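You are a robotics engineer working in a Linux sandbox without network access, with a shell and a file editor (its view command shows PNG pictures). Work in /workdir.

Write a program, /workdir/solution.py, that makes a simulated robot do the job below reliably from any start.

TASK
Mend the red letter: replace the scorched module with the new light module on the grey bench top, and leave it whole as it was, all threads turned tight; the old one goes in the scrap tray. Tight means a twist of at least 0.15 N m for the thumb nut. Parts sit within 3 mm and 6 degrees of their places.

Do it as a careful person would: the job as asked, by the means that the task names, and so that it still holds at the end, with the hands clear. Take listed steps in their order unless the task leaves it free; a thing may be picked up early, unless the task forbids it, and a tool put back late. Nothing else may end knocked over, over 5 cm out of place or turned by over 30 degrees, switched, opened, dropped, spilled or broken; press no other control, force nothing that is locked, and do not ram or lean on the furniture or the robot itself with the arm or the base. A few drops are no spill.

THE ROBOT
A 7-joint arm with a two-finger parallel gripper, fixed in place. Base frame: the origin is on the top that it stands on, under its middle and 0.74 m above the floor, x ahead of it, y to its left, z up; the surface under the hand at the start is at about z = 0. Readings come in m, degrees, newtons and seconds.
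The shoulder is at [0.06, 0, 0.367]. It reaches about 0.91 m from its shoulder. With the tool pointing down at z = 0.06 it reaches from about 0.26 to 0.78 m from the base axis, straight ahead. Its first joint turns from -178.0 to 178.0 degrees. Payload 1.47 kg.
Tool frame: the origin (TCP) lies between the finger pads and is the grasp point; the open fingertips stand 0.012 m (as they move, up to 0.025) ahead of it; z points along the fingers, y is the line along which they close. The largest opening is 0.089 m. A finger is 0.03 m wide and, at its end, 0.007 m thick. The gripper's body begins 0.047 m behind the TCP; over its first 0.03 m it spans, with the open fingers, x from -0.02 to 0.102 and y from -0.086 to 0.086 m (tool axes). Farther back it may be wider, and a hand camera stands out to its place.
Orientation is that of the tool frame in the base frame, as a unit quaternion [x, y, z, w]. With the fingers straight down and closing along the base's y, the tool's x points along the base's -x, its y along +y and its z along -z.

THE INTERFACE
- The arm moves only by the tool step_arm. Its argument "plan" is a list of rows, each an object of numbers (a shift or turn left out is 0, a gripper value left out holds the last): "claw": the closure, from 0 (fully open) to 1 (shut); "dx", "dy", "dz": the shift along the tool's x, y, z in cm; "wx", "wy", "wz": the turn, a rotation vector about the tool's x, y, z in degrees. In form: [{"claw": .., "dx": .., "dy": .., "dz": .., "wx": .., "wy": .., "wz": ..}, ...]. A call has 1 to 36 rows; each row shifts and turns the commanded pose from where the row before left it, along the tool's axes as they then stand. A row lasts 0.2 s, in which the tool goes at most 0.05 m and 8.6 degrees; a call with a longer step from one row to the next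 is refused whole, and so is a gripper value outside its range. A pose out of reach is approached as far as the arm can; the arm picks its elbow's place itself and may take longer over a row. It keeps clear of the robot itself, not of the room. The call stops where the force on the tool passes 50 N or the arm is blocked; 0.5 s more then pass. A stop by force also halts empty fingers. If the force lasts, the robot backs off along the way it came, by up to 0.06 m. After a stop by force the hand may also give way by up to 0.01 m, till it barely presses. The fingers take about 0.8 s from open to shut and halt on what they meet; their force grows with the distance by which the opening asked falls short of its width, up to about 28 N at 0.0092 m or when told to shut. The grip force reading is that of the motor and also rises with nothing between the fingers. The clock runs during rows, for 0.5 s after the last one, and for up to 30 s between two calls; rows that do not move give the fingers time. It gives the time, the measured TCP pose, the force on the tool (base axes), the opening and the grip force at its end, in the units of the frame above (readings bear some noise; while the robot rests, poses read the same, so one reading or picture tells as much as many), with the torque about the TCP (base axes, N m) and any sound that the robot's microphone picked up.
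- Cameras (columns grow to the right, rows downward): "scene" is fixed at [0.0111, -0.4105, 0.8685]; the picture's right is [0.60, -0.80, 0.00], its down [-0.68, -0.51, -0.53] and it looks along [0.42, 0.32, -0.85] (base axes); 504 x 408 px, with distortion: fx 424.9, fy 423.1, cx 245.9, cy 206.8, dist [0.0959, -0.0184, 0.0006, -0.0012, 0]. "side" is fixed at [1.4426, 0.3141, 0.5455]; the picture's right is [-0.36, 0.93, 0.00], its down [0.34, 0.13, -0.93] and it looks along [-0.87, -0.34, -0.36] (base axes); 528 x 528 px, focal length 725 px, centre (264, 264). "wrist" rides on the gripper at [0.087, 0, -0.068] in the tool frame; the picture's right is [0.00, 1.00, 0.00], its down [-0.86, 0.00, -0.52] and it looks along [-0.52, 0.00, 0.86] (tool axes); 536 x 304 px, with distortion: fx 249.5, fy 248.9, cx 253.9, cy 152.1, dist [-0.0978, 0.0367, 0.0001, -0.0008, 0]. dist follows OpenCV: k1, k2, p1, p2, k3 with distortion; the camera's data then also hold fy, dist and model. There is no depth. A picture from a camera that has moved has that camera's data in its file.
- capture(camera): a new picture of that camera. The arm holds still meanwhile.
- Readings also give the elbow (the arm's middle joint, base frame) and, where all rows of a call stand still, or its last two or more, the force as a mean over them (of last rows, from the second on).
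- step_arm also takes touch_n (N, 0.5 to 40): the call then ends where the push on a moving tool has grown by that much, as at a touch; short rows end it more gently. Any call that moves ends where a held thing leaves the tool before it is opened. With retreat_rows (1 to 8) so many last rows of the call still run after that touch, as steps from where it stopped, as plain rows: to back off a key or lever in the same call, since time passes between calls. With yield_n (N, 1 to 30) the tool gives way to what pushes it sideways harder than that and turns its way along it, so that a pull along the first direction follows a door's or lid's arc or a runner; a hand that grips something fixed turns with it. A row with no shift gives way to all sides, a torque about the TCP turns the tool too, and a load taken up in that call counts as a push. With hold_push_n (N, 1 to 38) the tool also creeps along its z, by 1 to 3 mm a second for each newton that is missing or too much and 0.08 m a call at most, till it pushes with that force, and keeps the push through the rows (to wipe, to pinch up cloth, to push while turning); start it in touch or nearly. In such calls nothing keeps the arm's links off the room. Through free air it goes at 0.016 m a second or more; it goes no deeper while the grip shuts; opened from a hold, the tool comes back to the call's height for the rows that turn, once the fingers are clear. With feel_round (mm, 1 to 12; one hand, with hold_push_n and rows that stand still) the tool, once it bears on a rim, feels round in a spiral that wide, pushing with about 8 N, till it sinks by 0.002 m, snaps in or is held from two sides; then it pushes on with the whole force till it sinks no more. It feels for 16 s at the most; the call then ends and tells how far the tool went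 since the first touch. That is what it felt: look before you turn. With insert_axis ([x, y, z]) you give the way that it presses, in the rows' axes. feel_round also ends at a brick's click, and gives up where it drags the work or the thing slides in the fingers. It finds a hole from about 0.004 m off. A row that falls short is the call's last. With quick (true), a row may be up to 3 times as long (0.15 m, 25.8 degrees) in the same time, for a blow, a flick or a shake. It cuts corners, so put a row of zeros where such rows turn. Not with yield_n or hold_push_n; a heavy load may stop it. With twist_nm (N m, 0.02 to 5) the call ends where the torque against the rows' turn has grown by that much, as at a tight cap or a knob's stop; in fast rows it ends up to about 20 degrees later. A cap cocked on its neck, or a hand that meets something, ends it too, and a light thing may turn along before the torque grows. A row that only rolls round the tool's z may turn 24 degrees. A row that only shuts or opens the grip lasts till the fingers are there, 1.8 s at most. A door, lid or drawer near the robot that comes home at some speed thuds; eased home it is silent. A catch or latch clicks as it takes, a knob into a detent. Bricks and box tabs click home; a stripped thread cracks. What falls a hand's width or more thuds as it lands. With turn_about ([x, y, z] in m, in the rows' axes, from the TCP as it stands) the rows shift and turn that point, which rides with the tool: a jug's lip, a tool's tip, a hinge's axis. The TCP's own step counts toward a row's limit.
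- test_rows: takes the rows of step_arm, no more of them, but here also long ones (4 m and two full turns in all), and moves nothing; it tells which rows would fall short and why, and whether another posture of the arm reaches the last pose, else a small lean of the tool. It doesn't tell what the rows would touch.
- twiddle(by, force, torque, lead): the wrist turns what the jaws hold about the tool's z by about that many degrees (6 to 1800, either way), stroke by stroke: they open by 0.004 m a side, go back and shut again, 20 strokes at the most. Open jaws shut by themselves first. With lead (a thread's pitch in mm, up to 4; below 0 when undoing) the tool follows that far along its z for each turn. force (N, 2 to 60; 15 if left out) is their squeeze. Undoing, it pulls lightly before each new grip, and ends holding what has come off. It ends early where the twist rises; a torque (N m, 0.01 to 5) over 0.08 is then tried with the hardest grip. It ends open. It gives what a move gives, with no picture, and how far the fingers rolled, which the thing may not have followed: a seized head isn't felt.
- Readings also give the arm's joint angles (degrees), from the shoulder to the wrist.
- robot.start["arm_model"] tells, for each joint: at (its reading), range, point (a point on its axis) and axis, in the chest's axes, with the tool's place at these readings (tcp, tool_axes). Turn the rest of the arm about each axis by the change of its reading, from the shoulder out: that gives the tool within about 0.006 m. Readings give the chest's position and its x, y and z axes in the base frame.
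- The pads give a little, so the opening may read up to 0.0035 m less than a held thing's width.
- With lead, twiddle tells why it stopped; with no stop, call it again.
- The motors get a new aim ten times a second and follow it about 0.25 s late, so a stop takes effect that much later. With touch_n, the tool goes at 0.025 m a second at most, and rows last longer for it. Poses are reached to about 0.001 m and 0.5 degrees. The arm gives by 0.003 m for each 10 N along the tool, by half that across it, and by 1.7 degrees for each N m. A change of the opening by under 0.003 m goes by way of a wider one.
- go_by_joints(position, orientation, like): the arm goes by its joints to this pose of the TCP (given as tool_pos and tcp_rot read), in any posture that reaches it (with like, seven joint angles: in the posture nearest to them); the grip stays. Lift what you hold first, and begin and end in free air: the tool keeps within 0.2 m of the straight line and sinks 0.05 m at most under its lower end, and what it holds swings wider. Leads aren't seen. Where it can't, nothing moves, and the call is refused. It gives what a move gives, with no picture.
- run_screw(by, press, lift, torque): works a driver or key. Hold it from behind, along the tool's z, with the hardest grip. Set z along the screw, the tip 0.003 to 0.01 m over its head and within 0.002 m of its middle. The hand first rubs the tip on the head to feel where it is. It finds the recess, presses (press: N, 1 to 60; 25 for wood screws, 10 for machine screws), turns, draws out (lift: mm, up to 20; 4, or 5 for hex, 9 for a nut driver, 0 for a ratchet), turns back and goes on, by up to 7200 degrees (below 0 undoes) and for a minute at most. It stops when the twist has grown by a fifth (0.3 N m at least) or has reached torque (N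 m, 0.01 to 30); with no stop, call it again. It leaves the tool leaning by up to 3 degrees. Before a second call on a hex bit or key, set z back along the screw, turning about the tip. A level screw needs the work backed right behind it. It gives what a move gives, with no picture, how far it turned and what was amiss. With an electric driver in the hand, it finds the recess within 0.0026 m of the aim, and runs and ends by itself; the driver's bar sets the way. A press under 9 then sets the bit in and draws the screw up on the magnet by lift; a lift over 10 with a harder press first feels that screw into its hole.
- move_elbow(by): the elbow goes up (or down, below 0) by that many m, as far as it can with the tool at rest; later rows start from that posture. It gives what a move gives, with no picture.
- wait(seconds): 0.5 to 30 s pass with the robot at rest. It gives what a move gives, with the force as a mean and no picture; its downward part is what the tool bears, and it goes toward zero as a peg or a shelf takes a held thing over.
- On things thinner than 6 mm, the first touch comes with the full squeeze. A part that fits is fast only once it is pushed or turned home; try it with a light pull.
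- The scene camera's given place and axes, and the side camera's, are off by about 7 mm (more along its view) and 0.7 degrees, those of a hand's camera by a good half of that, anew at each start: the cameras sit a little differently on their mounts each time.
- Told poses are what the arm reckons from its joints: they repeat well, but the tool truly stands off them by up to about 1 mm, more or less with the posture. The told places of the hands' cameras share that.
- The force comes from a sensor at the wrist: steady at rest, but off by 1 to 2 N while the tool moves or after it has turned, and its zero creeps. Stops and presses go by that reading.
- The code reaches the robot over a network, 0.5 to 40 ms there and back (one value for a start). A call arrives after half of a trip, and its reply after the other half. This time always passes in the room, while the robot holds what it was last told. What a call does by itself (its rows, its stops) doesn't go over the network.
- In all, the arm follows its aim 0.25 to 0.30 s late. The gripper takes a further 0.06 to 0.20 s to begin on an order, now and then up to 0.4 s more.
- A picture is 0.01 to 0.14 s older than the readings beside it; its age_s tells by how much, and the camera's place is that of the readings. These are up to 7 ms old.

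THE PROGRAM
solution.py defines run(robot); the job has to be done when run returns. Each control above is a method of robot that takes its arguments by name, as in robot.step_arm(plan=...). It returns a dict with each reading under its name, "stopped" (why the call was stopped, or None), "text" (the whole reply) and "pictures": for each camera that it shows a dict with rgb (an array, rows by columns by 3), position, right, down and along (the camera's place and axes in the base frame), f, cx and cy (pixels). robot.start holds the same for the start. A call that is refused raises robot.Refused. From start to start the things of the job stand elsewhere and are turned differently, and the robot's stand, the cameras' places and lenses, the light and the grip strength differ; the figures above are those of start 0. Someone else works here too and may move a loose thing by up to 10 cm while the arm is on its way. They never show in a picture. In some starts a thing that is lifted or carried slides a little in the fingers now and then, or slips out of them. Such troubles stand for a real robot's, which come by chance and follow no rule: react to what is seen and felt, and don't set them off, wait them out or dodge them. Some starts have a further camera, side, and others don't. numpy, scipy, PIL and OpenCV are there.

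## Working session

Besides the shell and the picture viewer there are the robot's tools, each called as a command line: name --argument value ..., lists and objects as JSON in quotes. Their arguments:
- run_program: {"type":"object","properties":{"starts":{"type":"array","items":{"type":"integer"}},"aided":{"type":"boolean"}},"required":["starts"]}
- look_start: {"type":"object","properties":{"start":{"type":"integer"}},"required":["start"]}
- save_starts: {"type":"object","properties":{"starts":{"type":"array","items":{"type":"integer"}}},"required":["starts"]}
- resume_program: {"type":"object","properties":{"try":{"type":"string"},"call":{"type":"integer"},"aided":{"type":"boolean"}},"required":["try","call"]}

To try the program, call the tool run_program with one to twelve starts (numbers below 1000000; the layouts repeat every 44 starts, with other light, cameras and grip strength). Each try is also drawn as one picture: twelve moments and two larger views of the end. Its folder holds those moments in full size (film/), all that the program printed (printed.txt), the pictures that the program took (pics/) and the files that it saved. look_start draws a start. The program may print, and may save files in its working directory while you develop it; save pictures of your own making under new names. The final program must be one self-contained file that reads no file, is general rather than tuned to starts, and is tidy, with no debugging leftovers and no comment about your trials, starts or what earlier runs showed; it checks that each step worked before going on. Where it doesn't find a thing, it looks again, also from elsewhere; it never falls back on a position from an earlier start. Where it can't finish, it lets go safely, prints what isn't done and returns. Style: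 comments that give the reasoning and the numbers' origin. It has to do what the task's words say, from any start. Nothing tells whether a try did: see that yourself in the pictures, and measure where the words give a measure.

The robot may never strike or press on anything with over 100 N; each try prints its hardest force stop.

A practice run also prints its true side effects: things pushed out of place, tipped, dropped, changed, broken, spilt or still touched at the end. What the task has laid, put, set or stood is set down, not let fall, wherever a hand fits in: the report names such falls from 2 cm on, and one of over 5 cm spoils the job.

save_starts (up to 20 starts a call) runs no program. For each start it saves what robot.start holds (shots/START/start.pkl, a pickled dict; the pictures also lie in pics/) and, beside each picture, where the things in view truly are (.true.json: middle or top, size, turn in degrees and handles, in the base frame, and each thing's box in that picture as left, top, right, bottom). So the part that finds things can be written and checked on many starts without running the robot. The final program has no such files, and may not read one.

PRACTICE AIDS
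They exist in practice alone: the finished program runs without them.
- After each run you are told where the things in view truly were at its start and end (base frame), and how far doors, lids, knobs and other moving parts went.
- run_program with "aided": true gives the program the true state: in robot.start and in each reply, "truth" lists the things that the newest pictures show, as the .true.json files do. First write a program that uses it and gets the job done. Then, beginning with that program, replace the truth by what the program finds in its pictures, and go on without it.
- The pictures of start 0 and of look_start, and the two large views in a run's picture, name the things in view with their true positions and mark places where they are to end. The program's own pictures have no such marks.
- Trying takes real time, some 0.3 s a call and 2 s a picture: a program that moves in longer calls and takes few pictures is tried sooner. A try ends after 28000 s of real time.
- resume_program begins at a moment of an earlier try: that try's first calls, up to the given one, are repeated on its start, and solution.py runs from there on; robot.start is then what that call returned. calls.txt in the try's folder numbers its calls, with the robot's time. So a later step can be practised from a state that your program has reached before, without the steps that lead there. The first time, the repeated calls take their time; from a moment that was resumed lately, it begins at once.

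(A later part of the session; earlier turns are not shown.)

```bash
cd /workdir && cat src/f_arm.py src/g_eyes.py
```

```text
# ---------------------------------------------------------------- moving

# Just under what a row may do, and what a call may hold.
ROW_STEP, ROW_TURN, ROW_ROLL, ROWS_PER_CALL = 0.04, 8.0, 23.0, 36
FULL_GAP = 0.0887
# The arm follows its aim late: after two more rows it stands within 0.1 mm of where it stays.
SETTLE = [{"dz": 0.0}] * 2
# With the TCP this high, the fingers and what they hold pass 0.01 above the letter.
# Shell and plate go higher, since they may slide or tip that far and still be held.
TRAVEL_HEIGHT, SAG = 0.105, 0.03
# Strains up to the first figure leave ample room; beyond the second a move isn't made.
EASY, TOO_TIGHT = 1.0, 9.0
# In a move by the joints the tool must keep near a straight line, which it does over this many degrees.
SWING_STAGE = 50
# Where the arm may change its posture: the TCP's height, and its least distance from the arm's axis.
STATIONS = np.array([(height, radius) for height in (0.17, 0.24, 0.32) for radius in (0.24, 0.36)])

# A way to an option: a path of rows, and then perhaps a change of posture and an onward path.
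Plan = namedtuple("Plan", "cost strain option path posture onward", defaults=[None] * 4)


def line(a, b, step=ROW_STEP, angle=ROW_TURN):
    """Evenly spaced poses after a, up to b."""
    way, rotation = change(a, b)
    count = int(max(1, np.ceil(norm(way) / step), np.ceil(norm(rotation) / angle)))
    return [changed(a, way * k / count, rotation * k / count) for k in range(1, count + 1)]


def through(poses, step=ROW_STEP, angle=ROW_TURN):
    return [pose for a, b in zip(poses, poses[1:]) for pose in line(a, b, step, angle)]


def at_least(pose, z):
    return at_height(pose, max(z, pose[2, 3]))


def drawn_back(pose, z):
    """The tool moved back along its fingers until it is that high."""
    return pose @ shift(z=max(0, z - pose[2, 3]) / pose[2, 2])


def crossings(a, b, last_joint):
    """Ways from a to b: straight, round the arm's axis, or in a wider bow; rolling either way."""
    (near, first), (far, second) = bearing(a[:3, 3]), bearing(b[:3, 3])
    leans = [change(down(0, 0, 0, yaw_of(pose)), pose)[1] for pose in (a, b)]
    short = wrap(yaw_of(b) - yaw_of(a))
    length = norm(b[:3, 3] - a[:3, 3])
    curves = ((0, 0), (0.5, 0), (1, 0), (1, 0.4 * min(length, 0.2)))
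    for roll in (short, short - np.copysign(360, short)):
        # The last joint takes up nearly all of a roll, and ends at 175 degrees.
        if abs(last_joint + second - first - roll) > 230:
            continue
        for round_share, bow in curves if length > 0.05 else curves[:1]:
            count = int(max((1 + round_share) * length / ROW_STEP,
                            (abs(roll) + norm(leans[1] - leans[0])) / ROW_TURN)) + 1
            path = []
            for t in np.arange(1, count + 1) / count:
                radius = near + t * (far - near) + bow * np.sin(np.pi * t)
                point = a[:3, 3] + t * (b[:3, 3] - a[:3, 3])
                on_arc = apply(flat(*SHOULDER[:2], point[2], first + t * (second - first)), (radius, 0, 0))
                point += round_share * (on_arc - point)
                path.append(changed(down(*point, yaw_of(a) + t * roll), 0, leans[0] + t * (leans[1] - leans[0])))
            yield path


def rows_along(path):
    rows = []
    for a, b in zip(path, path[1:]):
        step, rotation = change(np.eye(4), inv(a) @ b)
        rows.append(dict(zip(("dx", "dy", "dz", "wx", "wy", "wz"), map(float, (*step * 100, *rotation)))))
    return rows


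def opening(gap):
    """The row that asks the fingers for this gap."""
    return {"claw": float(np.clip(1 - gap / FULL_GAP, 0, 1))}


def unhindered(stopped):
    if stopped:
        raise Trouble(f"the arm was stopped ({stopped})")


class Arm:
    """The robot's calls, with the readings that they leave."""

    def __init__(self, robot, room):
        self.robot, self.body, self.room = robot, Body(robot.start), room
        self.mount = np.eye(4)
        # Balls in the tool's frame for what is held.
        self.load = np.zeros((0, 4))
        self.read(robot.start)

    def read(self, reply):
        self.pose = shift(*reply["tool_pos"])
        self.pose[:3, :3] = Rotation.from_quat(reply["tcp_rot"]).as_matrix()
        self.joints, self.gap = np.array(reply["joint angles"]), reply["finger_gap"]
        stopped = reply["stopped"] or ""
        if "left the tool" in stopped:
            raise Lost("what was held slipped out of the fingers")
        if "out of reach" in reply["text"] or "robot's body" in stopped:
            raise OutOfReach("the arm fell short of a pose")
        return stopped

    def run_rows(self, rows, **limits):
        """Gives the reason if the rows were stopped, else None."""
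        for first in range(0, len(rows), ROWS_PER_CALL):
            stopped = self.read(self.robot.step_arm(plan=rows[first:first + ROWS_PER_CALL], **limits))
            if stopped:
                return stopped
        return None

    def follow(self, path):
        unhindered(self.run_rows(rows_along([self.pose, *path]) + SETTLE))

    def move(self, *goals, step=ROW_STEP):
        """Go in straight lines through free air."""
        self.follow(through([self.pose, *goals], step))

    def aloft(self, pose):
        """The pose drawn back to the travel height."""
        return drawn_back(pose, TRAVEL_HEIGHT + SAG * (len(self.load) > 0))

    def rise(self):
        if self.pose[2, 3] < self.aloft(self.pose)[2, 3] - 0.002:
            self.move(self.aloft(self.pose), step=0.02)

    def move_exactly(self, goal):
        """The arm goes in steps of 1 mm and 0.5 degrees: correct until the nearest step is reached."""
        for _ in range(4):
            self.move(goal)
            step, rotation = change(self.pose, goal)
            if np.abs(step[:2]).max() < 0.0005 and abs(rotation[2]) < 0.3:
                break

    def feel(self, goal, force, step=0.002):
        """Go slowly to the goal, or until the push has grown by that force; tells whether it did."""
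        stopped = self.run_rows(rows_along([self.pose, *line(self.pose, goal, step)]), touch_n=force)
        if stopped and "blocked" in stopped:
            raise Trouble(f"the arm was stopped ({stopped})")
        return bool(stopped)

    def roll(self, rows, **limits):
        """Run rows that roll the tool on the spot; where they run out of room, go back out of the corner."""
        first = self.pose
        try:
            return self.run_rows(rows, **limits)
        except OutOfReach:
            self.move(first)
            raise

    def rub(self):
        """Press lightly while spiralling out by 2 mm and in again, so that what stands on a rim finds its hole."""
        spiral = [self.pose @ shift(*apply(turn(z=1080 * t), (0.002 * np.sin(np.pi * t), 0, 0)))
                  for t in np.linspace(0, 1, 25)]
        self.run_rows(rows_along(spiral), hold_push_n=3)

    def open_to(self, gap):
        if abs(gap - self.gap) > 0.002:
            self.run_rows([opening(gap)])

    def look(self, camera="wrist"):
        picture = self.robot.capture(camera=camera)["pictures"][camera]
        return View(picture, self.mount, self.pose, self.gap) if camera == "wrist" else View(picture)

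    def way_out(self, pose, height, least_radius):
        """The path into the open: up to that height, and that far or more from the arm's axis."""
        back = self.aloft(pose)
        radius, direction = bearing(back[:3, 3])
        outwards = apply(turn(z=direction), (max(0, least_radius - radius), 0, 0))
        return through([pose, back, at_least(changed(back, outwards), height)], 0.02)

    def plan_rows(self, options, hand):
        """The best way by rows: across, and in from the travel height."""
        ways = []
        for index, (poses, _) in enumerate(options):
            end, work = self.aloft(poses[0]), through(poses, 0.02, 15)
            ways += [(index, across + line(end, poses[0], 0.02), work)
                     for across in crossings(self.pose, end, self.joints[6])]
        if not ways:
            return Plan(np.inf, np.inf)
        worst, mean, _ = self.body.trace(self.joints, [path + work for _, path, work in ways], hand, self.room)
        costs = worst + mean + [options[index][1] + 0.01 * len(path) for index, path, _ in ways]
        index, path, _ = ways[costs.argmin()]
        return Plan(costs.min(), worst[costs.argmin()], index, path)

    def arrivals(self, options, hand, stations):
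        """Plans that begin in a posture at one of the stations, and lead to an option by rows."""
        works = [through([poses[0], *poses], 0.02, 15) for poses, _ in options]
        postures = self.body.postures([work[0] for work in works])
        indices, postures = np.repeat(np.arange(len(options)), postures.shape[1]), postures.reshape(-1, 7)
        worst, mean, _ = self.body.trace(postures, [works[i] for i in indices], hand, self.room)
        # A short swing is preferred, and a forearm that isn't rolled, from which most places are reached.
        costs = (np.array([cost for _, cost in options])[indices] + EASY
                 + 0.002 * np.abs(postures - self.joints).max(1) + 0.004 * np.abs(postures[:, 4]))
        chosen = np.repeat(np.argsort(costs + worst + mean)[:50], len(stations))
        outs = [self.way_out(works[indices[k]][0], *stations[n % len(stations)]) for n, k in enumerate(chosen)]
        # Traced outwards, each posture gives the one from which rows should lead back to it.
        _, _, postures = self.body.trace(postures[chosen], outs, hand, self.room)
        worst, mean, _ = self.body.trace(postures, [out[::-1] + works[i] for out, i in zip(outs, indices[chosen])],
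                                         hand, self.room)
        return [Plan(costs[k] + mean[n] + 0.01 * len(outs[n]), worst[n], indices[k], None, postures[n],
                     outs[n][::-1] + works[indices[k]][:1]) for n, k in enumerate(chosen)]

    def plan_joints(self, options, hand, stations):
        """The best way with a change of posture, which is made from one station to another."""
        def room(points):
            return np.minimum(self.room(points), points[..., 2] - SHELL_TOP - NUT_HEIGHT) - 0.02

        arrivals, plans = self.arrivals(options, hand, stations), []
        postures = np.array([plan.posture for plan in arrivals])
        paths = [self.way_out(self.pose, *station) for station in stations]
        for path, leaving, _, left in zip(paths, *self.body.trace(self.joints, paths, hand, self.room)):
            swinging = np.max([self.body.strain(left + t * (postures - left), hand, room, by_rows=False)
                               for t in np.linspace(0, 1, 24)[1:]], 0)
            for plan, strain in zip(arrivals, swinging):
                strain = max(strain, leaving, plan.strain)
                plans.append(plan._replace(cost=plan.cost + strain + 0.01 * len(path), strain=strain, path=path))
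        return min(plans, key=lambda plan: plan.cost)

    def go(self, options, limit=TOO_TIGHT):
        """Go to the first pose of the best option, in a posture fit for its further poses.

        An option is a list of poses and a cost for choosing it. Gives the index of the one chosen.
        """
        hand = np.vstack([hand_balls(self.gap), self.load])
        # The arm may place its elbow otherwise than foreseen, or refuse: then plan anew from where it is.
        for attempt in range(4):
            self.rise()
            plans = [] if attempt else [self.plan_rows(options, hand)]
            if attempt or plans[0].strain > EASY or plans[0].cost > min(cost for _, cost in options) + 2 * EASY:
                plans.append(self.plan_joints(options, hand, STATIONS + 0.025 * attempt))
            # A cramped posture has to be left, by a way that is no worse than it.
            bound = max(limit, self.body.strain(self.joints[None], hand, self.room)[0] + EASY)
            plans = [plan for plan in plans if plan.strain < bound]
            if plans:
                try:
                    return self.carry_out(min(plans, key=lambda plan: plan.cost))
                except (OutOfReach, self.robot.Refused):
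                    continue
        raise OutOfReach("the arm has no room for the move")

    def carry_out(self, plan):
        self.follow(plan.path)
        if plan.posture is not None:
            self.swing(self.joints, plan.posture)
            self.follow(line(self.pose, plan.onward[0]) + plan.onward[1:])
        return plan.option

    def swing(self, first, last):
        """Go by the joints from one posture to another. With a load, only short stages may be accepted."""
        span, goal = np.abs(last - first)[:6].max(), self.body.tools(self.body.frames(last[None]))[0]
        if span < SWING_STAGE:
            orientation = Rotation.from_matrix(goal[:3, :3]).as_quat()
            try:
                return unhindered(self.read(self.robot.go_by_joints(
                    position=goal[:3, 3].tolist(), orientation=orientation.tolist(), like=last.tolist())))
            except self.robot.Refused:
                if span < SWING_STAGE / 4:
                    raise
        self.swing(first, (first + last) / 2)
        return self.swing((first + last) / 2, last)


# ---------------------------------------------------------------- what is known

class Thing:
    """A part, with its seat: its pose on what carries it (another thing, the arm, or None for the bench)."""

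    def __init__(self, part, base=None, seat=None):
        self.part, self.base, self.seat = part, base, seat
        # Whether a search found it just where a single look had missed it, as happens in poor light.
        self.faint = False

    @property
    def pose(self):
        return self.seat if self.base is None else self.base.pose @ self.seat

    @pose.setter
    def pose(self, pose):
        self.seat = pose if self.base is None else inv(self.base.pose) @ pose

    def hand_to(self, base):
        self.base, self.pose = base, self.pose

    @property
    def upright(self):
        return tilt_of(self.pose) < 2


class Scene:
    """The things of the job, as they were last seen or left."""

    def __init__(self):
        self.letter, self.tray, self.new_module = Thing(LETTER), Thing(SCRAP_TRAY), Thing(LIGHT_MODULE)
        self.modules = [Thing(LIGHT_MODULE, self.letter, flat(x, y, BOARD_TOP, yaw)) for x, y, yaw in CRADLES]
        self.plate = Thing(REFLECTOR, self.letter, shift(z=PLATE_SEAT))
        self.shell = Thing(RED_SHELL, self.letter, shift(z=PLAQUE_TOP))
        self.nuts = [Thing(THUMB_NUT, self.letter, shift(*stud, SHELL_TOP)) for stud in STUDS]
        self.bench = self.walls = None

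    def room(self, points):
        """How far points are from walls and tall things; until the bench is mapped, one may stand anywhere."""
        tall = points[..., 2] - Bench.TALL if self.bench is None else self.bench.distance(points)
        return tall if self.walls is None else np.minimum(tall, self.walls.distance(points))

    def solids(self, but):
        """The (shape, pose) of all other things whose places are known."""
        things = [self.letter, self.tray, self.new_module, *self.modules, self.plate, self.shell, *self.nuts]
        return [(thing.part.shape, thing.pose) for thing in things if thing is not but and thing.seat is not None]

    def distance(self, points, but):
        """How far points are from the bench and from all other things."""
        return np.min([points[..., 2], *(shape.distance(pose, points) for shape, pose in self.solids(but))], axis=0)

    def bears(self, thing, pose):
        """Whether a small thing at that pose would rest on something, neither floating nor sunk in."""
        return abs(self.distance(apply(pose, [(0, 0, 0), *thing.part.corners]), thing).min()) < 0.005

    def settled(self, thing, pose):
        """A measured pose, made exact if it is within the measuring error of standing level on something."""
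        if tilt_of(pose) > (8 if thing.part.small else 1.5):
            return pose
        pose = flat(*pose[:3, 3], yaw_of(pose))
        below = self.distance(apply(raised(pose, 0.003), lifted(thing.part.shape.points[:, :2], 0)), thing).min()
        return raised(pose, 0.003 - below) if 0 < below < 0.006 else pose

    def free_places(self, thing, outline, yaws, margin):
        """Places within easy reach where the outline lies that far from all else on the bench.

        Those near the letter and away from the walls come first.
        """
        outline, letter = lifted(outline[::3, :2], 0), self.letter.pose[:3, 3]
        middles = level_grid(letter, 0.44, 0.02, 0).reshape(-1, 3)
        costs = 3 * norm(middles - letter) + crowding(self.walls.distance(middles), 0.3)
        found = []
        for yaw in yaws:
            turned = turn(z=yaw_of(thing.pose) + yaw)
            free = self.bench.at(self.bench.elbow_room, middles[:, None] + apply(turned, outline)).min(1) > margin
            found += [(cost + abs(yaw) / 400, shift(*middle) @ turned)
                      for middle, cost in zip(middles[free], costs[free]) if 0.32 < bearing(middle)[0] < 0.64]
        places = []
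        for cost, pose in sorted(found, key=lambda entry: entry[0]):
            if (len(places) < 16 and all(apart(pose, other.seat) > 0.05 for other in places)
                    and all(shape.distance(other, apply(pose, outline)).min() > margin
                            for shape, other in self.solids(thing))):
                places.append(Place(pose, cost))
        return places


# A seat for a held thing, the cost of choosing it, and the roll that the hand is to make there.
Place = namedtuple("Place", "seat cost sweep", defaults=(0, 0))


# ---------------------------------------------------------------- looking

SURVEY_HEIGHT = 0.34
# A true match has 0.8 or more of its edge points on edges, a chance one about 0.4.
AGREES = 0.6
# Someone else may move a thing by 0.1.
MOVED_AT_MOST = 0.14


def best(fits):
    return max(fits, key=lambda result: result[1], default=(None, 0))


class Eyes:
    """Finds the things and keeps the scene up to date."""

    def __init__(self, arm, scene):
        self.arm, self.scene = arm, scene
        self.fixed = [camera for camera in arm.robot.start["pictures"] if camera != "wrist"]
        self.overview = []

    def look_down(self, point, z, roll=None, aside=0.0):
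        """A wrist picture from over a point, or as near as the arm has room.

        The roll counts from the camera facing away from the arm's axis; without one, any will do.
        """
        radius, direction = bearing(point)
        yaws = yaw_of(self.arm.pose) + np.arange(0, 360, 45) if roll is None else [direction + roll]
        frame = flat(*SHOULDER[:2], z, direction)
        self.arm.go([([down(*apply(frame, (np.clip(radius, 0.24, 0.62) + out, aside, 0)), yaw)], 10 * abs(out))
                     for yaw in yaws for out in (0, 0.05, -0.07)])
        return self.arm.look()

    def look_round(self, point, z, out):
        """Wrist pictures of a point from four sides, with the tool that far out from it."""
        views = []
        for yaw in bearing(point)[1] + np.array([-135, -45, 45, 135]) * np.sign(self.arm.joints[6] + 1e-3):
            try:
                self.arm.go([([down(*point[:2], z + up, yaw + more) @ shift(x=share * out)],
                              abs(more) / 30 + 1 - share + 20 * up)
                             for more in (0, -25, 25) for share in (1, 0) for up in (0, 0.06)], TOO_TIGHT / 2)
            except OutOfReach:
                continue
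            views.append(self.arm.look())
        return views

    def letter_candidates(self):
        """Places that may be the letter: from the start's pictures, then from further round the robot."""
        views = [View(picture) for picture in self.arm.robot.start["pictures"].values()]
        for direction in (0, -50, 50, -90, 90, None):
            found = [hit for view in views for hit in RED_SHELL.search(view, (0.3, 0, PLAQUE_TOP), 0.75, 2)]
            yield from (pose for score, pose in sorted(found, key=lambda hit: -hit[0]) if score > 0.42)
            if direction is not None:
                point = apply(flat(*SHOULDER[:2], 0, direction), (0.38, 0, 0))
                views = [self.look_down(point, SURVEY_HEIGHT), *map(self.arm.look, self.fixed)]

    def survey(self):
        """Find the letter, map the bench, and learn how the wrist camera sits."""
        self.arm.move(at_least(self.arm.pose, SURVEY_HEIGHT))
        for guess in self.letter_candidates():
            for _ in range(3):
                view = self.look_down(guess[:3, 3], SURVEY_HEIGHT)
                pose, share = best(fit([view], SHELL, hit) for _, hit in RED_SHELL.search(view, guess[:3, 3], 0.35, 2))
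                if share < AGREES:
                    break
                if self.calibrate_on(pose):
                    return
        raise Trouble("the red letter wasn't found")

    def take_overview(self):
        self.overview = [self.look_down(self.scene.letter.pose[:3, 3], SURVEY_HEIGHT, roll)
                         for roll in (-135, -45, 45, 135)]

    def map_bench(self):
        self.scene.bench = Bench(self.overview, self.scene.letter.pose, self.scene.walls)

    def calibrate_on(self, shell):
        """Come closer by stages, so that each stage's guess is within a few pixels."""
        letter = self.scene.letter
        letter.pose, self.scene.walls = at_height(shell, 0), Walls(shell)
        self.take_overview()
        views, before = list(self.overview), self.arm.mount
        for z, stations in ((SURVEY_HEIGHT, ()), (0.19, ((120, 0.07), (40, -0.08), (-40, 0.08), (-120, -0.07))),
                            (0.12, ((-100, 0), (0, 0), (100, 0)))):
            views += [self.look_down(letter.pose[:3, 3], z, *station) for station in stations]
            self.arm.mount, (shell, letter.pose) = calibrate(views, [(SHELL, shell), (PLAQUE, letter.pose)],
                                                             self.arm.mount)
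            if min(fit([view], SHELL, shell, FIXED, 2)[1] for view in views) < 0.4:
                # The views don't agree: the letter has been moved meanwhile.
                self.arm.mount = before
                return False
            self.map_bench()
        return True

    def confirm(self, view, thing):
        """Measure an upright thing that should be within a few mm of its known place; tells whether it is."""
        part, near, solids = thing.part, thing.pose, self.scene.solids(thing)
        pose, share = fit([view], part.shape, near, LEVEL, 8, solids)
        if share < 0.9:
            # Its edges may have been laid on neighbouring ones; another place counts if it is clearly better.
            other, more = best(fit([view], part.shape, near, LEVEL, 6, solids, nudge=nudge)
                               for nudge in lifted(circle(0, 0, 0.003, 6), 0))
            if more > share + 0.1:
                pose, share = other, more
        if share > AGREES:
            thing.pose = pose
            return True
        # Rounded edges fade in some lights; then it is enough that its colour shows there.
        return any(apart(hit, near) < 1.5 * part.cell for _, hit in part.search_near(view, near[:3, 3]))

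    def still_there(self, view, thing):
        return self.confirm(view, thing) or thing.faint

    def sight_letter(self):
        """Measure the plaque anew: it lies loose, and creeps by a few mm when it is worked on."""
        scene, letter = self.scene, self.scene.letter
        # Without its covers, the pale circuit board passes for the plate.
        part, seat = next(((thing.part, thing.seat[2, 3]) for thing in (scene.shell, scene.plate)
                           if thing.base is letter), (REFLECTOR, BOARD_TOP - PLATE_HEIGHT))
        for z, roll in ((0.17, None), (SURVEY_HEIGHT, 45), (0.17, 0), (SURVEY_HEIGHT, -45), (0.17, -60)):
            known = letter.pose
            view = self.look_down(known[:3, 3], z, roll)
            hits = [fit([view], part.shape, hit)[0] for _, hit in part.search(view, raised(known, seat)[:3, 3], 0.3)
                    if apart(hit, known) < MOVED_AT_MOST]
            pose, share = best(fit([view], PLAQUE, at_height(guess, 0), others=[
                (shape, guess @ inv(at_height(known, guess[2, 3])) @ place) for shape, place in scene.solids(letter)])
                for guess in [known, *hits])
            if share > AGREES:
                letter.pose = pose
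                if z < SURVEY_HEIGHT and apart(pose, known) < 0.02:
                    return view
        raise Trouble("the letter is no longer found")

    def bench_views(self):
        """Ever more pictures of the bench: those at hand, new ones, and then from other places."""
        yield self.overview
        self.take_overview()
        yield self.overview + [self.arm.look(camera) for camera in self.fixed]
        for point in self.places_round(self.scene.letter.pose[:3, 3], 0.25):
            yield self.look_round(point, 0.25, 0)

    def places_round(self, middle, radius):
        bench = self.scene.bench
        return [point for point in lifted(circle(*middle[:2], radius, 6), 0) if bench.at(bench.inside_tall, point) < 0]

    def find_on_bench(self, thing):
        """Find a thing that stands upright somewhere on the bench."""
        part, letter, bench = thing.part, self.scene.letter.pose, self.scene.bench
        for views in self.bench_views():
            hits = [hit for view in views for hit in part.search(view, letter[:3, 3], 0.55, 6)]
            tried = []
            for _, guess in sorted(hits, key=lambda hit: -hit[0]):
                # The leaflet shows the parts too, and the letter has modules of its own.
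                place = guess[:3, 3]
                if (bench.at(bench.inside_tall, place) > 0.01 or PLAQUE.distance(letter, place) < 0.005
                        or any(apart(guess, other) < 0.03 for other in tried) or len(tried) > 3):
                    continue
                tried.append(guess)
                try:
                    view = self.look_down(place, 0.15)
                except OutOfReach:
                    continue
                pose, share = best(fit([view], part.shape, hit, LEVEL, 8, self.scene.solids(thing))
                                   for _, hit in part.search_near(view, place) if apart(hit, guess) < 0.04)
                if share > AGREES:
                    thing.base, thing.seat = None, pose
                    return
        raise Trouble(f"the {part.name} wasn't found")

    def poses_of_large(self, thing, point):
        """Fits for a large thing round a point, perhaps lying tilted on top of others."""
        views, part = self.look_round(point, 0.3, 0), thing.part
        hits = [(*hit, view) for view in views for z in (0, 0.025, 0.05)
                for hit in part.search(view, (*point[:2], z), 0.3, 2) if apart(hit[1], shift(*point)) < 0.2]
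        # One view gives the outline its place in the picture; all of them then give its height and tilt.
        guesses = [fit([view], part.shape, hit, FREE, 10)[0] for _, hit, view in sorted(hits, key=lambda h: -h[0])[:12]]
        yield best(fit(views, part.shape, guess, FREE, 14) for guess in guesses)

    def poses_of_small(self, thing, point):
        """Fits for a small thing round a point, lying any way up: one for each place that has its colour."""
        views, solids, bench, tried = self.look_round(point, 0.2, 0.03), self.scene.solids(thing), self.scene.bench, []
        for measure in SIGNS[thing.part].colours:
            for place in blobs(views, measure, point, 0.16, solids)[:3] if len(views) > 1 else []:
                if bench.at(bench.inside_tall, place) < 0.01 and all(norm(place - other) > 0.005 for other in tried):
                    tried.append(place)
                    close = self.look_round(place, TRAVEL_HEIGHT, 0.05)
                    pose, share = fallen_pose(close if len(close) > 2 else close + views, thing.part, place, solids)
                    if self.scene.bears(thing, pose):
                        yield pose, share

    def find_loose(self, thing):
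        """Find a thing that has fallen or been moved: first round its last place, then further off."""
        if thing.part.small:
            # The close looks go between the fingers; no other thing is held while a small one is sought.
            self.arm.rise()
            self.arm.open_to(FULL_GAP)
        last = thing.pose[:3, 3]
        for point in [last, *self.places_round(last, 0.18)]:
            for pose, share in (self.poses_of_small if thing.part.small else self.poses_of_large)(thing, point):
                if share > AGREES:
                    thing.base, thing.seat = None, self.scene.settled(thing, pose)
                    return
        raise Trouble(f"the {thing.part.name} is no longer found")

    def find_again(self, thing):
        """Find a thing that isn't where it was known; the letter may have been moved with it."""
        letter, known = self.scene.letter, thing.pose
        if letter in (thing, thing.base):
            self.sight_letter()
        if thing is self.scene.tray:
            self.find_on_bench(thing)
        elif thing is not letter and apart(thing.pose, known) < 0.003:
            self.find_loose(thing)
        thing.faint = apart(thing.pose, known) < 0.003
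```

```bash
cd /workdir && cat src/h_hand.py
```

```text
# ---------------------------------------------------------------- grips

# The tool's pose in a part's frame, the width held, the cost of choosing it, and the roll to be made there.
Grip = namedtuple("Grip", "pose width cost sweep", defaults=(0, 0))
# The fingers come down this much wider than what they are to hold.
LEEWAY = 0.014
# The look before a grip is taken from this far back, where the fingers don't hide the thing.
HOVER = 0.04
# Leans about the closing line. Leaning towards the camera (above 0), the camera soon meets the bench.
LEANS = (-50, -40, -28, -16, 0, 16, 28)
# Between flat fingers a thing can slide along the tool's x and z, and turn about its y. For a small thing,
# one picture can't tell these apart, so what is seen is put down to the slide that its weight makes.
IN_FINGERS, DOWN_FINGERS = (0.01, 0.0005, 0.005, 0.5, 10, 0.5), (1e-6, 0.0005, 0.005, 1e-4, 1e-4, 0.5)


def upright_grip(x, y, tips, yaw, width, cost=0.0, sweep=0):
    """A grip from above, with the fingertips that high over the part's underside."""
    return Grip(down(x, y, tips + tip_reach(width), yaw), width, cost, sweep)


def ell_grips(tips, width, cost=0):
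    """Across the stem, beside the centre of mass; best with the camera over the foot, where it sees corners."""
    return [upright_grip(-0.048, -0.023 + along, tips, yaw, width, cost + more + 100 * along)
            for yaw, more in ((270, 0), (90, 3)) for along in (0, 0.03, 0.06)]


def strokes(sweeps):
    """The rolls at which a stroke on a nut may begin, with its length and the cost of a short one."""
    return [(roll, sweep, 360 / sweep - 2) for roll in range(0, 360, 30) for sweep in sweeps]


# The cradles' brackets stand 4 mm high under the fingertips. The plate is so thin that it is held
# safely only with the tips well past it, which they can't be when it lies flat on the bench.
NUT_TIPS = 0.003
GRIPS = {THUMB_NUT: [upright_grip(0, 0, NUT_TIPS, yaw, NUT_WIDTH) for yaw in range(0, 360, 30)],
         RED_SHELL: ell_grips(0.012, SHELL_WIDTH),
         REFLECTOR: ell_grips(-0.008, PLATE_WIDTH) + ell_grips(-0.0003, PLATE_WIDTH, 8),
         SCORCHED_MODULE: [upright_grip(0, 0, 0.0053, yaw, MODULE_WIDTH) for yaw in (0, 180)],
         LIGHT_MODULE: [upright_grip(0, 0, 0.0048, yaw, MODULE_WIDTH) for yaw in (0, 180)]}


def leaning_grips(thing, to_right):
    """Grips for a small thing that lies tipped over, or where the hand can't get straight above it.

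    If it is to be righted, those cost least from which another lean brings it nearest to upright.
    """
    pose, grips = thing.pose, []
    corners, middle = apply(pose, thing.part.corners), apply(pose, thing.part.middle)
    # The fingers lie flat on it at quarter turns from its most level axis.
    axis = pose[:3, 2] if abs(pose[2, 2]) < 0.5 else pose[:3, 0]
    for yaw in range(0, 360, 15):
        for lean in LEANS[1:]:
            # The tips pass its middle by 3.5 mm. Leaning, they hold it as near to their lower corner,
            # 0.015 off their axis, as keeps that corner off the ground.
            ground = (np.ptp(corners[:, 2]) / 2 - 0.0035 * np.cos(np.radians(lean))) / np.sin(np.radians(lean or 1))
            tool = (down(*middle, np.degrees(np.arctan2(axis[1], axis[0])) + yaw) @ turn(y=lean)
                    @ shift(np.sign(lean) * np.clip(0.015 - abs(ground), 0, 0.009), 0, 0.0035 - tip_reach(MODULE_WIDTH)))
            left = min(tilt_of(down(0, 0, 0, 0) @ turn(y=other) @ inv(tool) @ pose) for other in LEANS)
            cost = abs(lean) / 40 + (yaw % 90 > 0) + to_right * max(left - 15, 0) / 10
            grips.append(Grip(inv(pose) @ tool, np.ptp(corners @ tool[:3, 1]), cost))
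    return grips


def hand_probes(gap):
    """Balls that must stay clear of the things: fine ones over the fingertips, coarse ones for the rest."""
    x, y, z = np.meshgrid(np.linspace(-0.015, 0.015, 7), np.outer((-1, 1), gap / 2 + np.array([0, 0.004, 0.008])),
                          tip_reach(gap) - np.array([0, 0.008, 0.016, 0.03]))
    return np.vstack([np.column_stack([x.ravel(), y.ravel(), z.ravel(), 0 * z.ravel()]), hand_balls(gap)[6:]])


def visit(end, back, sweep):
    """The tool's poses when it comes from back to end, rolls by sweep and leaves again."""
    # The posture creeps over many strokes, so there must be room for a tenth more.
    rolled = [end @ turn(z=part * sweep) for part in (0.55, 1.1)] if sweep else []
    return [back, end, *rolled, drawn_back([end, *rolled][-1], TRAVEL_HEIGHT)]


# ---------------------------------------------------------------- picking and placing

class Hand:
    """Picks things up and sets them down. The seat of a held thing is its pose in the tool's frame."""

    def __init__(self, arm, eyes, scene):
        self.arm, self.eyes, self.scene = arm, eyes, scene
        self.thing = None

    def clearance(self, tool, thing, gap):
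        """How far the hand is there from all but that thing."""
        probes = hand_probes(gap)
        return (self.scene.distance(apply(tool, probes[:, :3]), thing) - probes[:, 3]).min()

    def grasp(self, thing, grips, limit=TOO_TIGHT):
        """Shut the fingers on the thing with the best of the grips. Gives that grip, or None if it missed."""
        # The tips may just graze what the thing lies on.
        grips = [grip for grip in grips if self.clearance(thing.pose @ grip.pose, thing, grip.width + LEEWAY) > -0.0012]
        if not grips:
            raise OutOfReach(f"the fingers have no room beside the {thing.part.name}")
        self.arm.open_to(min(grip.width for grip in grips) + LEEWAY)
        ends = [thing.pose @ grip.pose for grip in grips]
        grip = grips[self.arm.go([(visit(end, end @ shift(z=-HOVER), grip.sweep), grip.cost)
                                  for end, grip in zip(ends, grips)], limit)]
        self.arm.open_to(grip.width + LEEWAY)
        # It may have been moved while the arm was on its way.
        if not thing.upright or self.eyes.still_there(self.arm.look(), thing):
            end = thing.pose @ grip.pose
            self.arm.move_exactly(end @ shift(z=0.005 - HOVER))
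            if not self.arm.feel(end, 4, 0.004) or norm(change(self.arm.pose, end)[0]) < 0.0025:
                self.arm.open_to(0)
                # A module gripped askew may turn between the fingers until it lies flat on them.
                if (MODULE_HEIGHT if thing.part.small else grip.width) - 0.004 < self.arm.gap < grip.width + 0.004:
                    return grip
                self.arm.open_to(grip.width + LEEWAY)
            self.arm.move(end @ shift(z=-HOVER))
        self.eyes.find_again(thing)
        return None

    def take_over(self, thing):
        self.thing = thing
        thing.hand_to(self.arm)
        if not thing.part.small:
            middles = lifted(np.vstack([np.array(CRADLES)[:, :2], STUDS]), thing.part.height / 2)
            self.arm.load = np.column_stack([apply(thing.seat, middles), [SHELL_WIDTH / 2] * len(middles)])

    def pick(self, thing, grips, limit=TOO_TIGHT):
        """Grasp the thing and lift it; tells whether that worked."""
        grip = self.grasp(thing, grips, limit)
        if grip is None:
            return False
        way_back = -HOVER * (thing.pose @ grip.pose)[:3, 2]
        # See how it lies in the shut fingers, while it still rests at its known height.
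        if thing.upright:
            pose, share = fit([self.arm.look()], thing.part.shape, thing.pose, LEVEL, 4 if thing.part.small else 8)
            if share > AGREES:
                thing.pose = pose
        self.take_over(thing)
        # Slowly, since shell and plate ride up their studs.
        self.arm.move(changed(self.arm.pose, way_back), step=0.005)
        return True

    def check_hold(self):
        """See that the thing is still held, and how it lies now. Gives the picture."""
        thing = self.thing
        if self.arm.gap < MODULE_HEIGHT - 0.004:
            raise Lost(f"the {thing.part.name} slipped out of the fingers")
        view, tool = self.arm.look(), self.arm.pose
        slack = DOWN_FINGERS if thing.part.small else IN_FINGERS

        def slid(x, z, tip):
            guess = tool @ shift(x, 0, z + 0.02) @ turn(y=tip) @ shift(z=-0.02) @ thing.seat
            return fit([view], thing.part.shape, guess, slack, 8 if tip else 4, axes=tool[:3, :3])

        pose, share = best(slid(0, z, 0) for z in (0, 0.003, 0.006, 0.009))
        for z in np.arange(0, SAG, 0.005):
            if share < 0.85 and not thing.part.small:
                pose, share = best([(pose, share), *(slid(x, z, tip) for x in (-0.005, 0, 0.005)
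                                                     for tip in (-12, -6, -2, 2, 6, 12))])
        # A small part's slide is measured no better than 1.2 mm.
        if share > AGREES and (not thing.part.small or change(thing.pose, pose)[0] @ tool[:3, 2] > 0.0012):
            thing.pose = pose
        return view

    def tool_for(self, pose):
        """The tool's pose that brings the held thing to this one."""
        return pose @ inv(self.thing.seat)

    def height_over(self, pose):
        """How high the gripped spot of the held thing still is over where it belongs."""
        return self.arm.pose[2, 3] - self.tool_for(pose)[2, 3]

    def bring(self, base, places, above):
        """Carry the held thing that far above the best of the places on the base.

        Gives that place, or None if the base has been moved meanwhile.
        """
        ends = [self.tool_for(Thing(None, base, place.seat).pose) for place in places]
        place = places[self.arm.go([(visit(end, raised(end, above), place.sweep), place.cost)
                                    for end, place in zip(ends, places)])]
        view = self.check_hold()
        return place if base is None or self.eyes.still_there(view, base) else None

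    def set_down(self, base, places):
        """Set the held thing down by touch, on another place if something is in the way; tells whether it was."""
        while places:
            place = self.bring(base, places, HOVER)
            if place is None:
                break
            pose = Thing(None, base, place.seat).pose
            # Where the fingertips reach under the thing, they land first.
            sooner = max(0, -self.clearance(self.tool_for(pose), self.thing, self.arm.gap))
            end = raised(self.tool_for(pose), sooner)
            self.arm.move(raised(end, 0.03))
            if not self.arm.feel(raised(end, 0.005), 3, 0.004):
                self.arm.feel(raised(self.arm.pose, -0.012), 2, 0.001)
            if self.height_over(pose) < sooner + 0.008:
                self.release(base, pose)
                return True
            self.arm.move(raised(end, HOVER))
            places = [other for other in places if apart(other.seat, place.seat) > self.thing.part.radius]
        return False

    def insert(self, seat, mouth, home):
        """Lower the held thing into a seat on the letter whose mouth is that high over it; tells whether it is in.

        The play is no wider than the arm's steps. So where the thing lands on a rim it is rubbed
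        round, and failing that lifted and tried a little to the side. Under the height home it is in.
        """
        def height():
            return self.height_over(letter.pose @ seat)

        def over_mouth():
            return raised(self.tool_for(letter.pose @ seat), clear)

        letter, clear = self.scene.letter, mouth + 0.003
        self.arm.move(at_least(over_mouth(), self.arm.pose[2, 3]))
        if self.arm.feel(over_mouth(), 4, 0.004) and height() > clear + 0.004:
            return False
        for offset in [(0, 0), (0, 0), *circle(0, 0, 0.002, 5)]:
            self.arm.move_exactly(shift(*offset) @ over_mouth())
            stalled = np.inf
            while height() < stalled - 0.001:
                self.arm.feel(raised(self.arm.pose, -height() - 0.002), 2, 0.001 if mouth < 0.01 else 0.002)
                stalled = height()
                if stalled < home:
                    return True
                self.arm.rub()
            # It may be in all the same, if it has slid down the fingers.
            self.check_hold()
            if height() < home:
                return True
            self.arm.move(raised(self.arm.pose, clear - height()), step=0.005)
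            self.eyes.confirm(self.check_hold(), letter)
        return False

    def forget(self):
        """The held thing is on its own from here."""
        if self.thing is not None:
            self.thing.hand_to(None)
        self.thing, self.arm.load = None, np.zeros((0, 4))

    def release(self, base, pose):
        """Let go of the thing at that pose on the base, back off, and see that it lies there."""
        thing = self.thing
        self.forget()
        thing.base, thing.pose = base, pose
        self.back_off()
        view = self.arm.look()
        if base is not None:
            self.eyes.confirm(view, base)
        if not (thing.upright and self.eyes.confirm(view, thing)):
            self.eyes.find_loose(thing)
            thing.hand_to(base)

    def back_off(self):
        self.arm.open_to(self.arm.gap + LEEWAY)
        self.arm.move(self.arm.pose @ shift(z=-HOVER), step=0.015)

    def let_go(self):
        """Give up safely: lower what is held until it rests on something, and leave it there."""
        if self.thing is not None:
            self.arm.feel(at_height(self.arm.pose, 0.02), 3, 0.004)
        self.forget()
        self.back_off()
```

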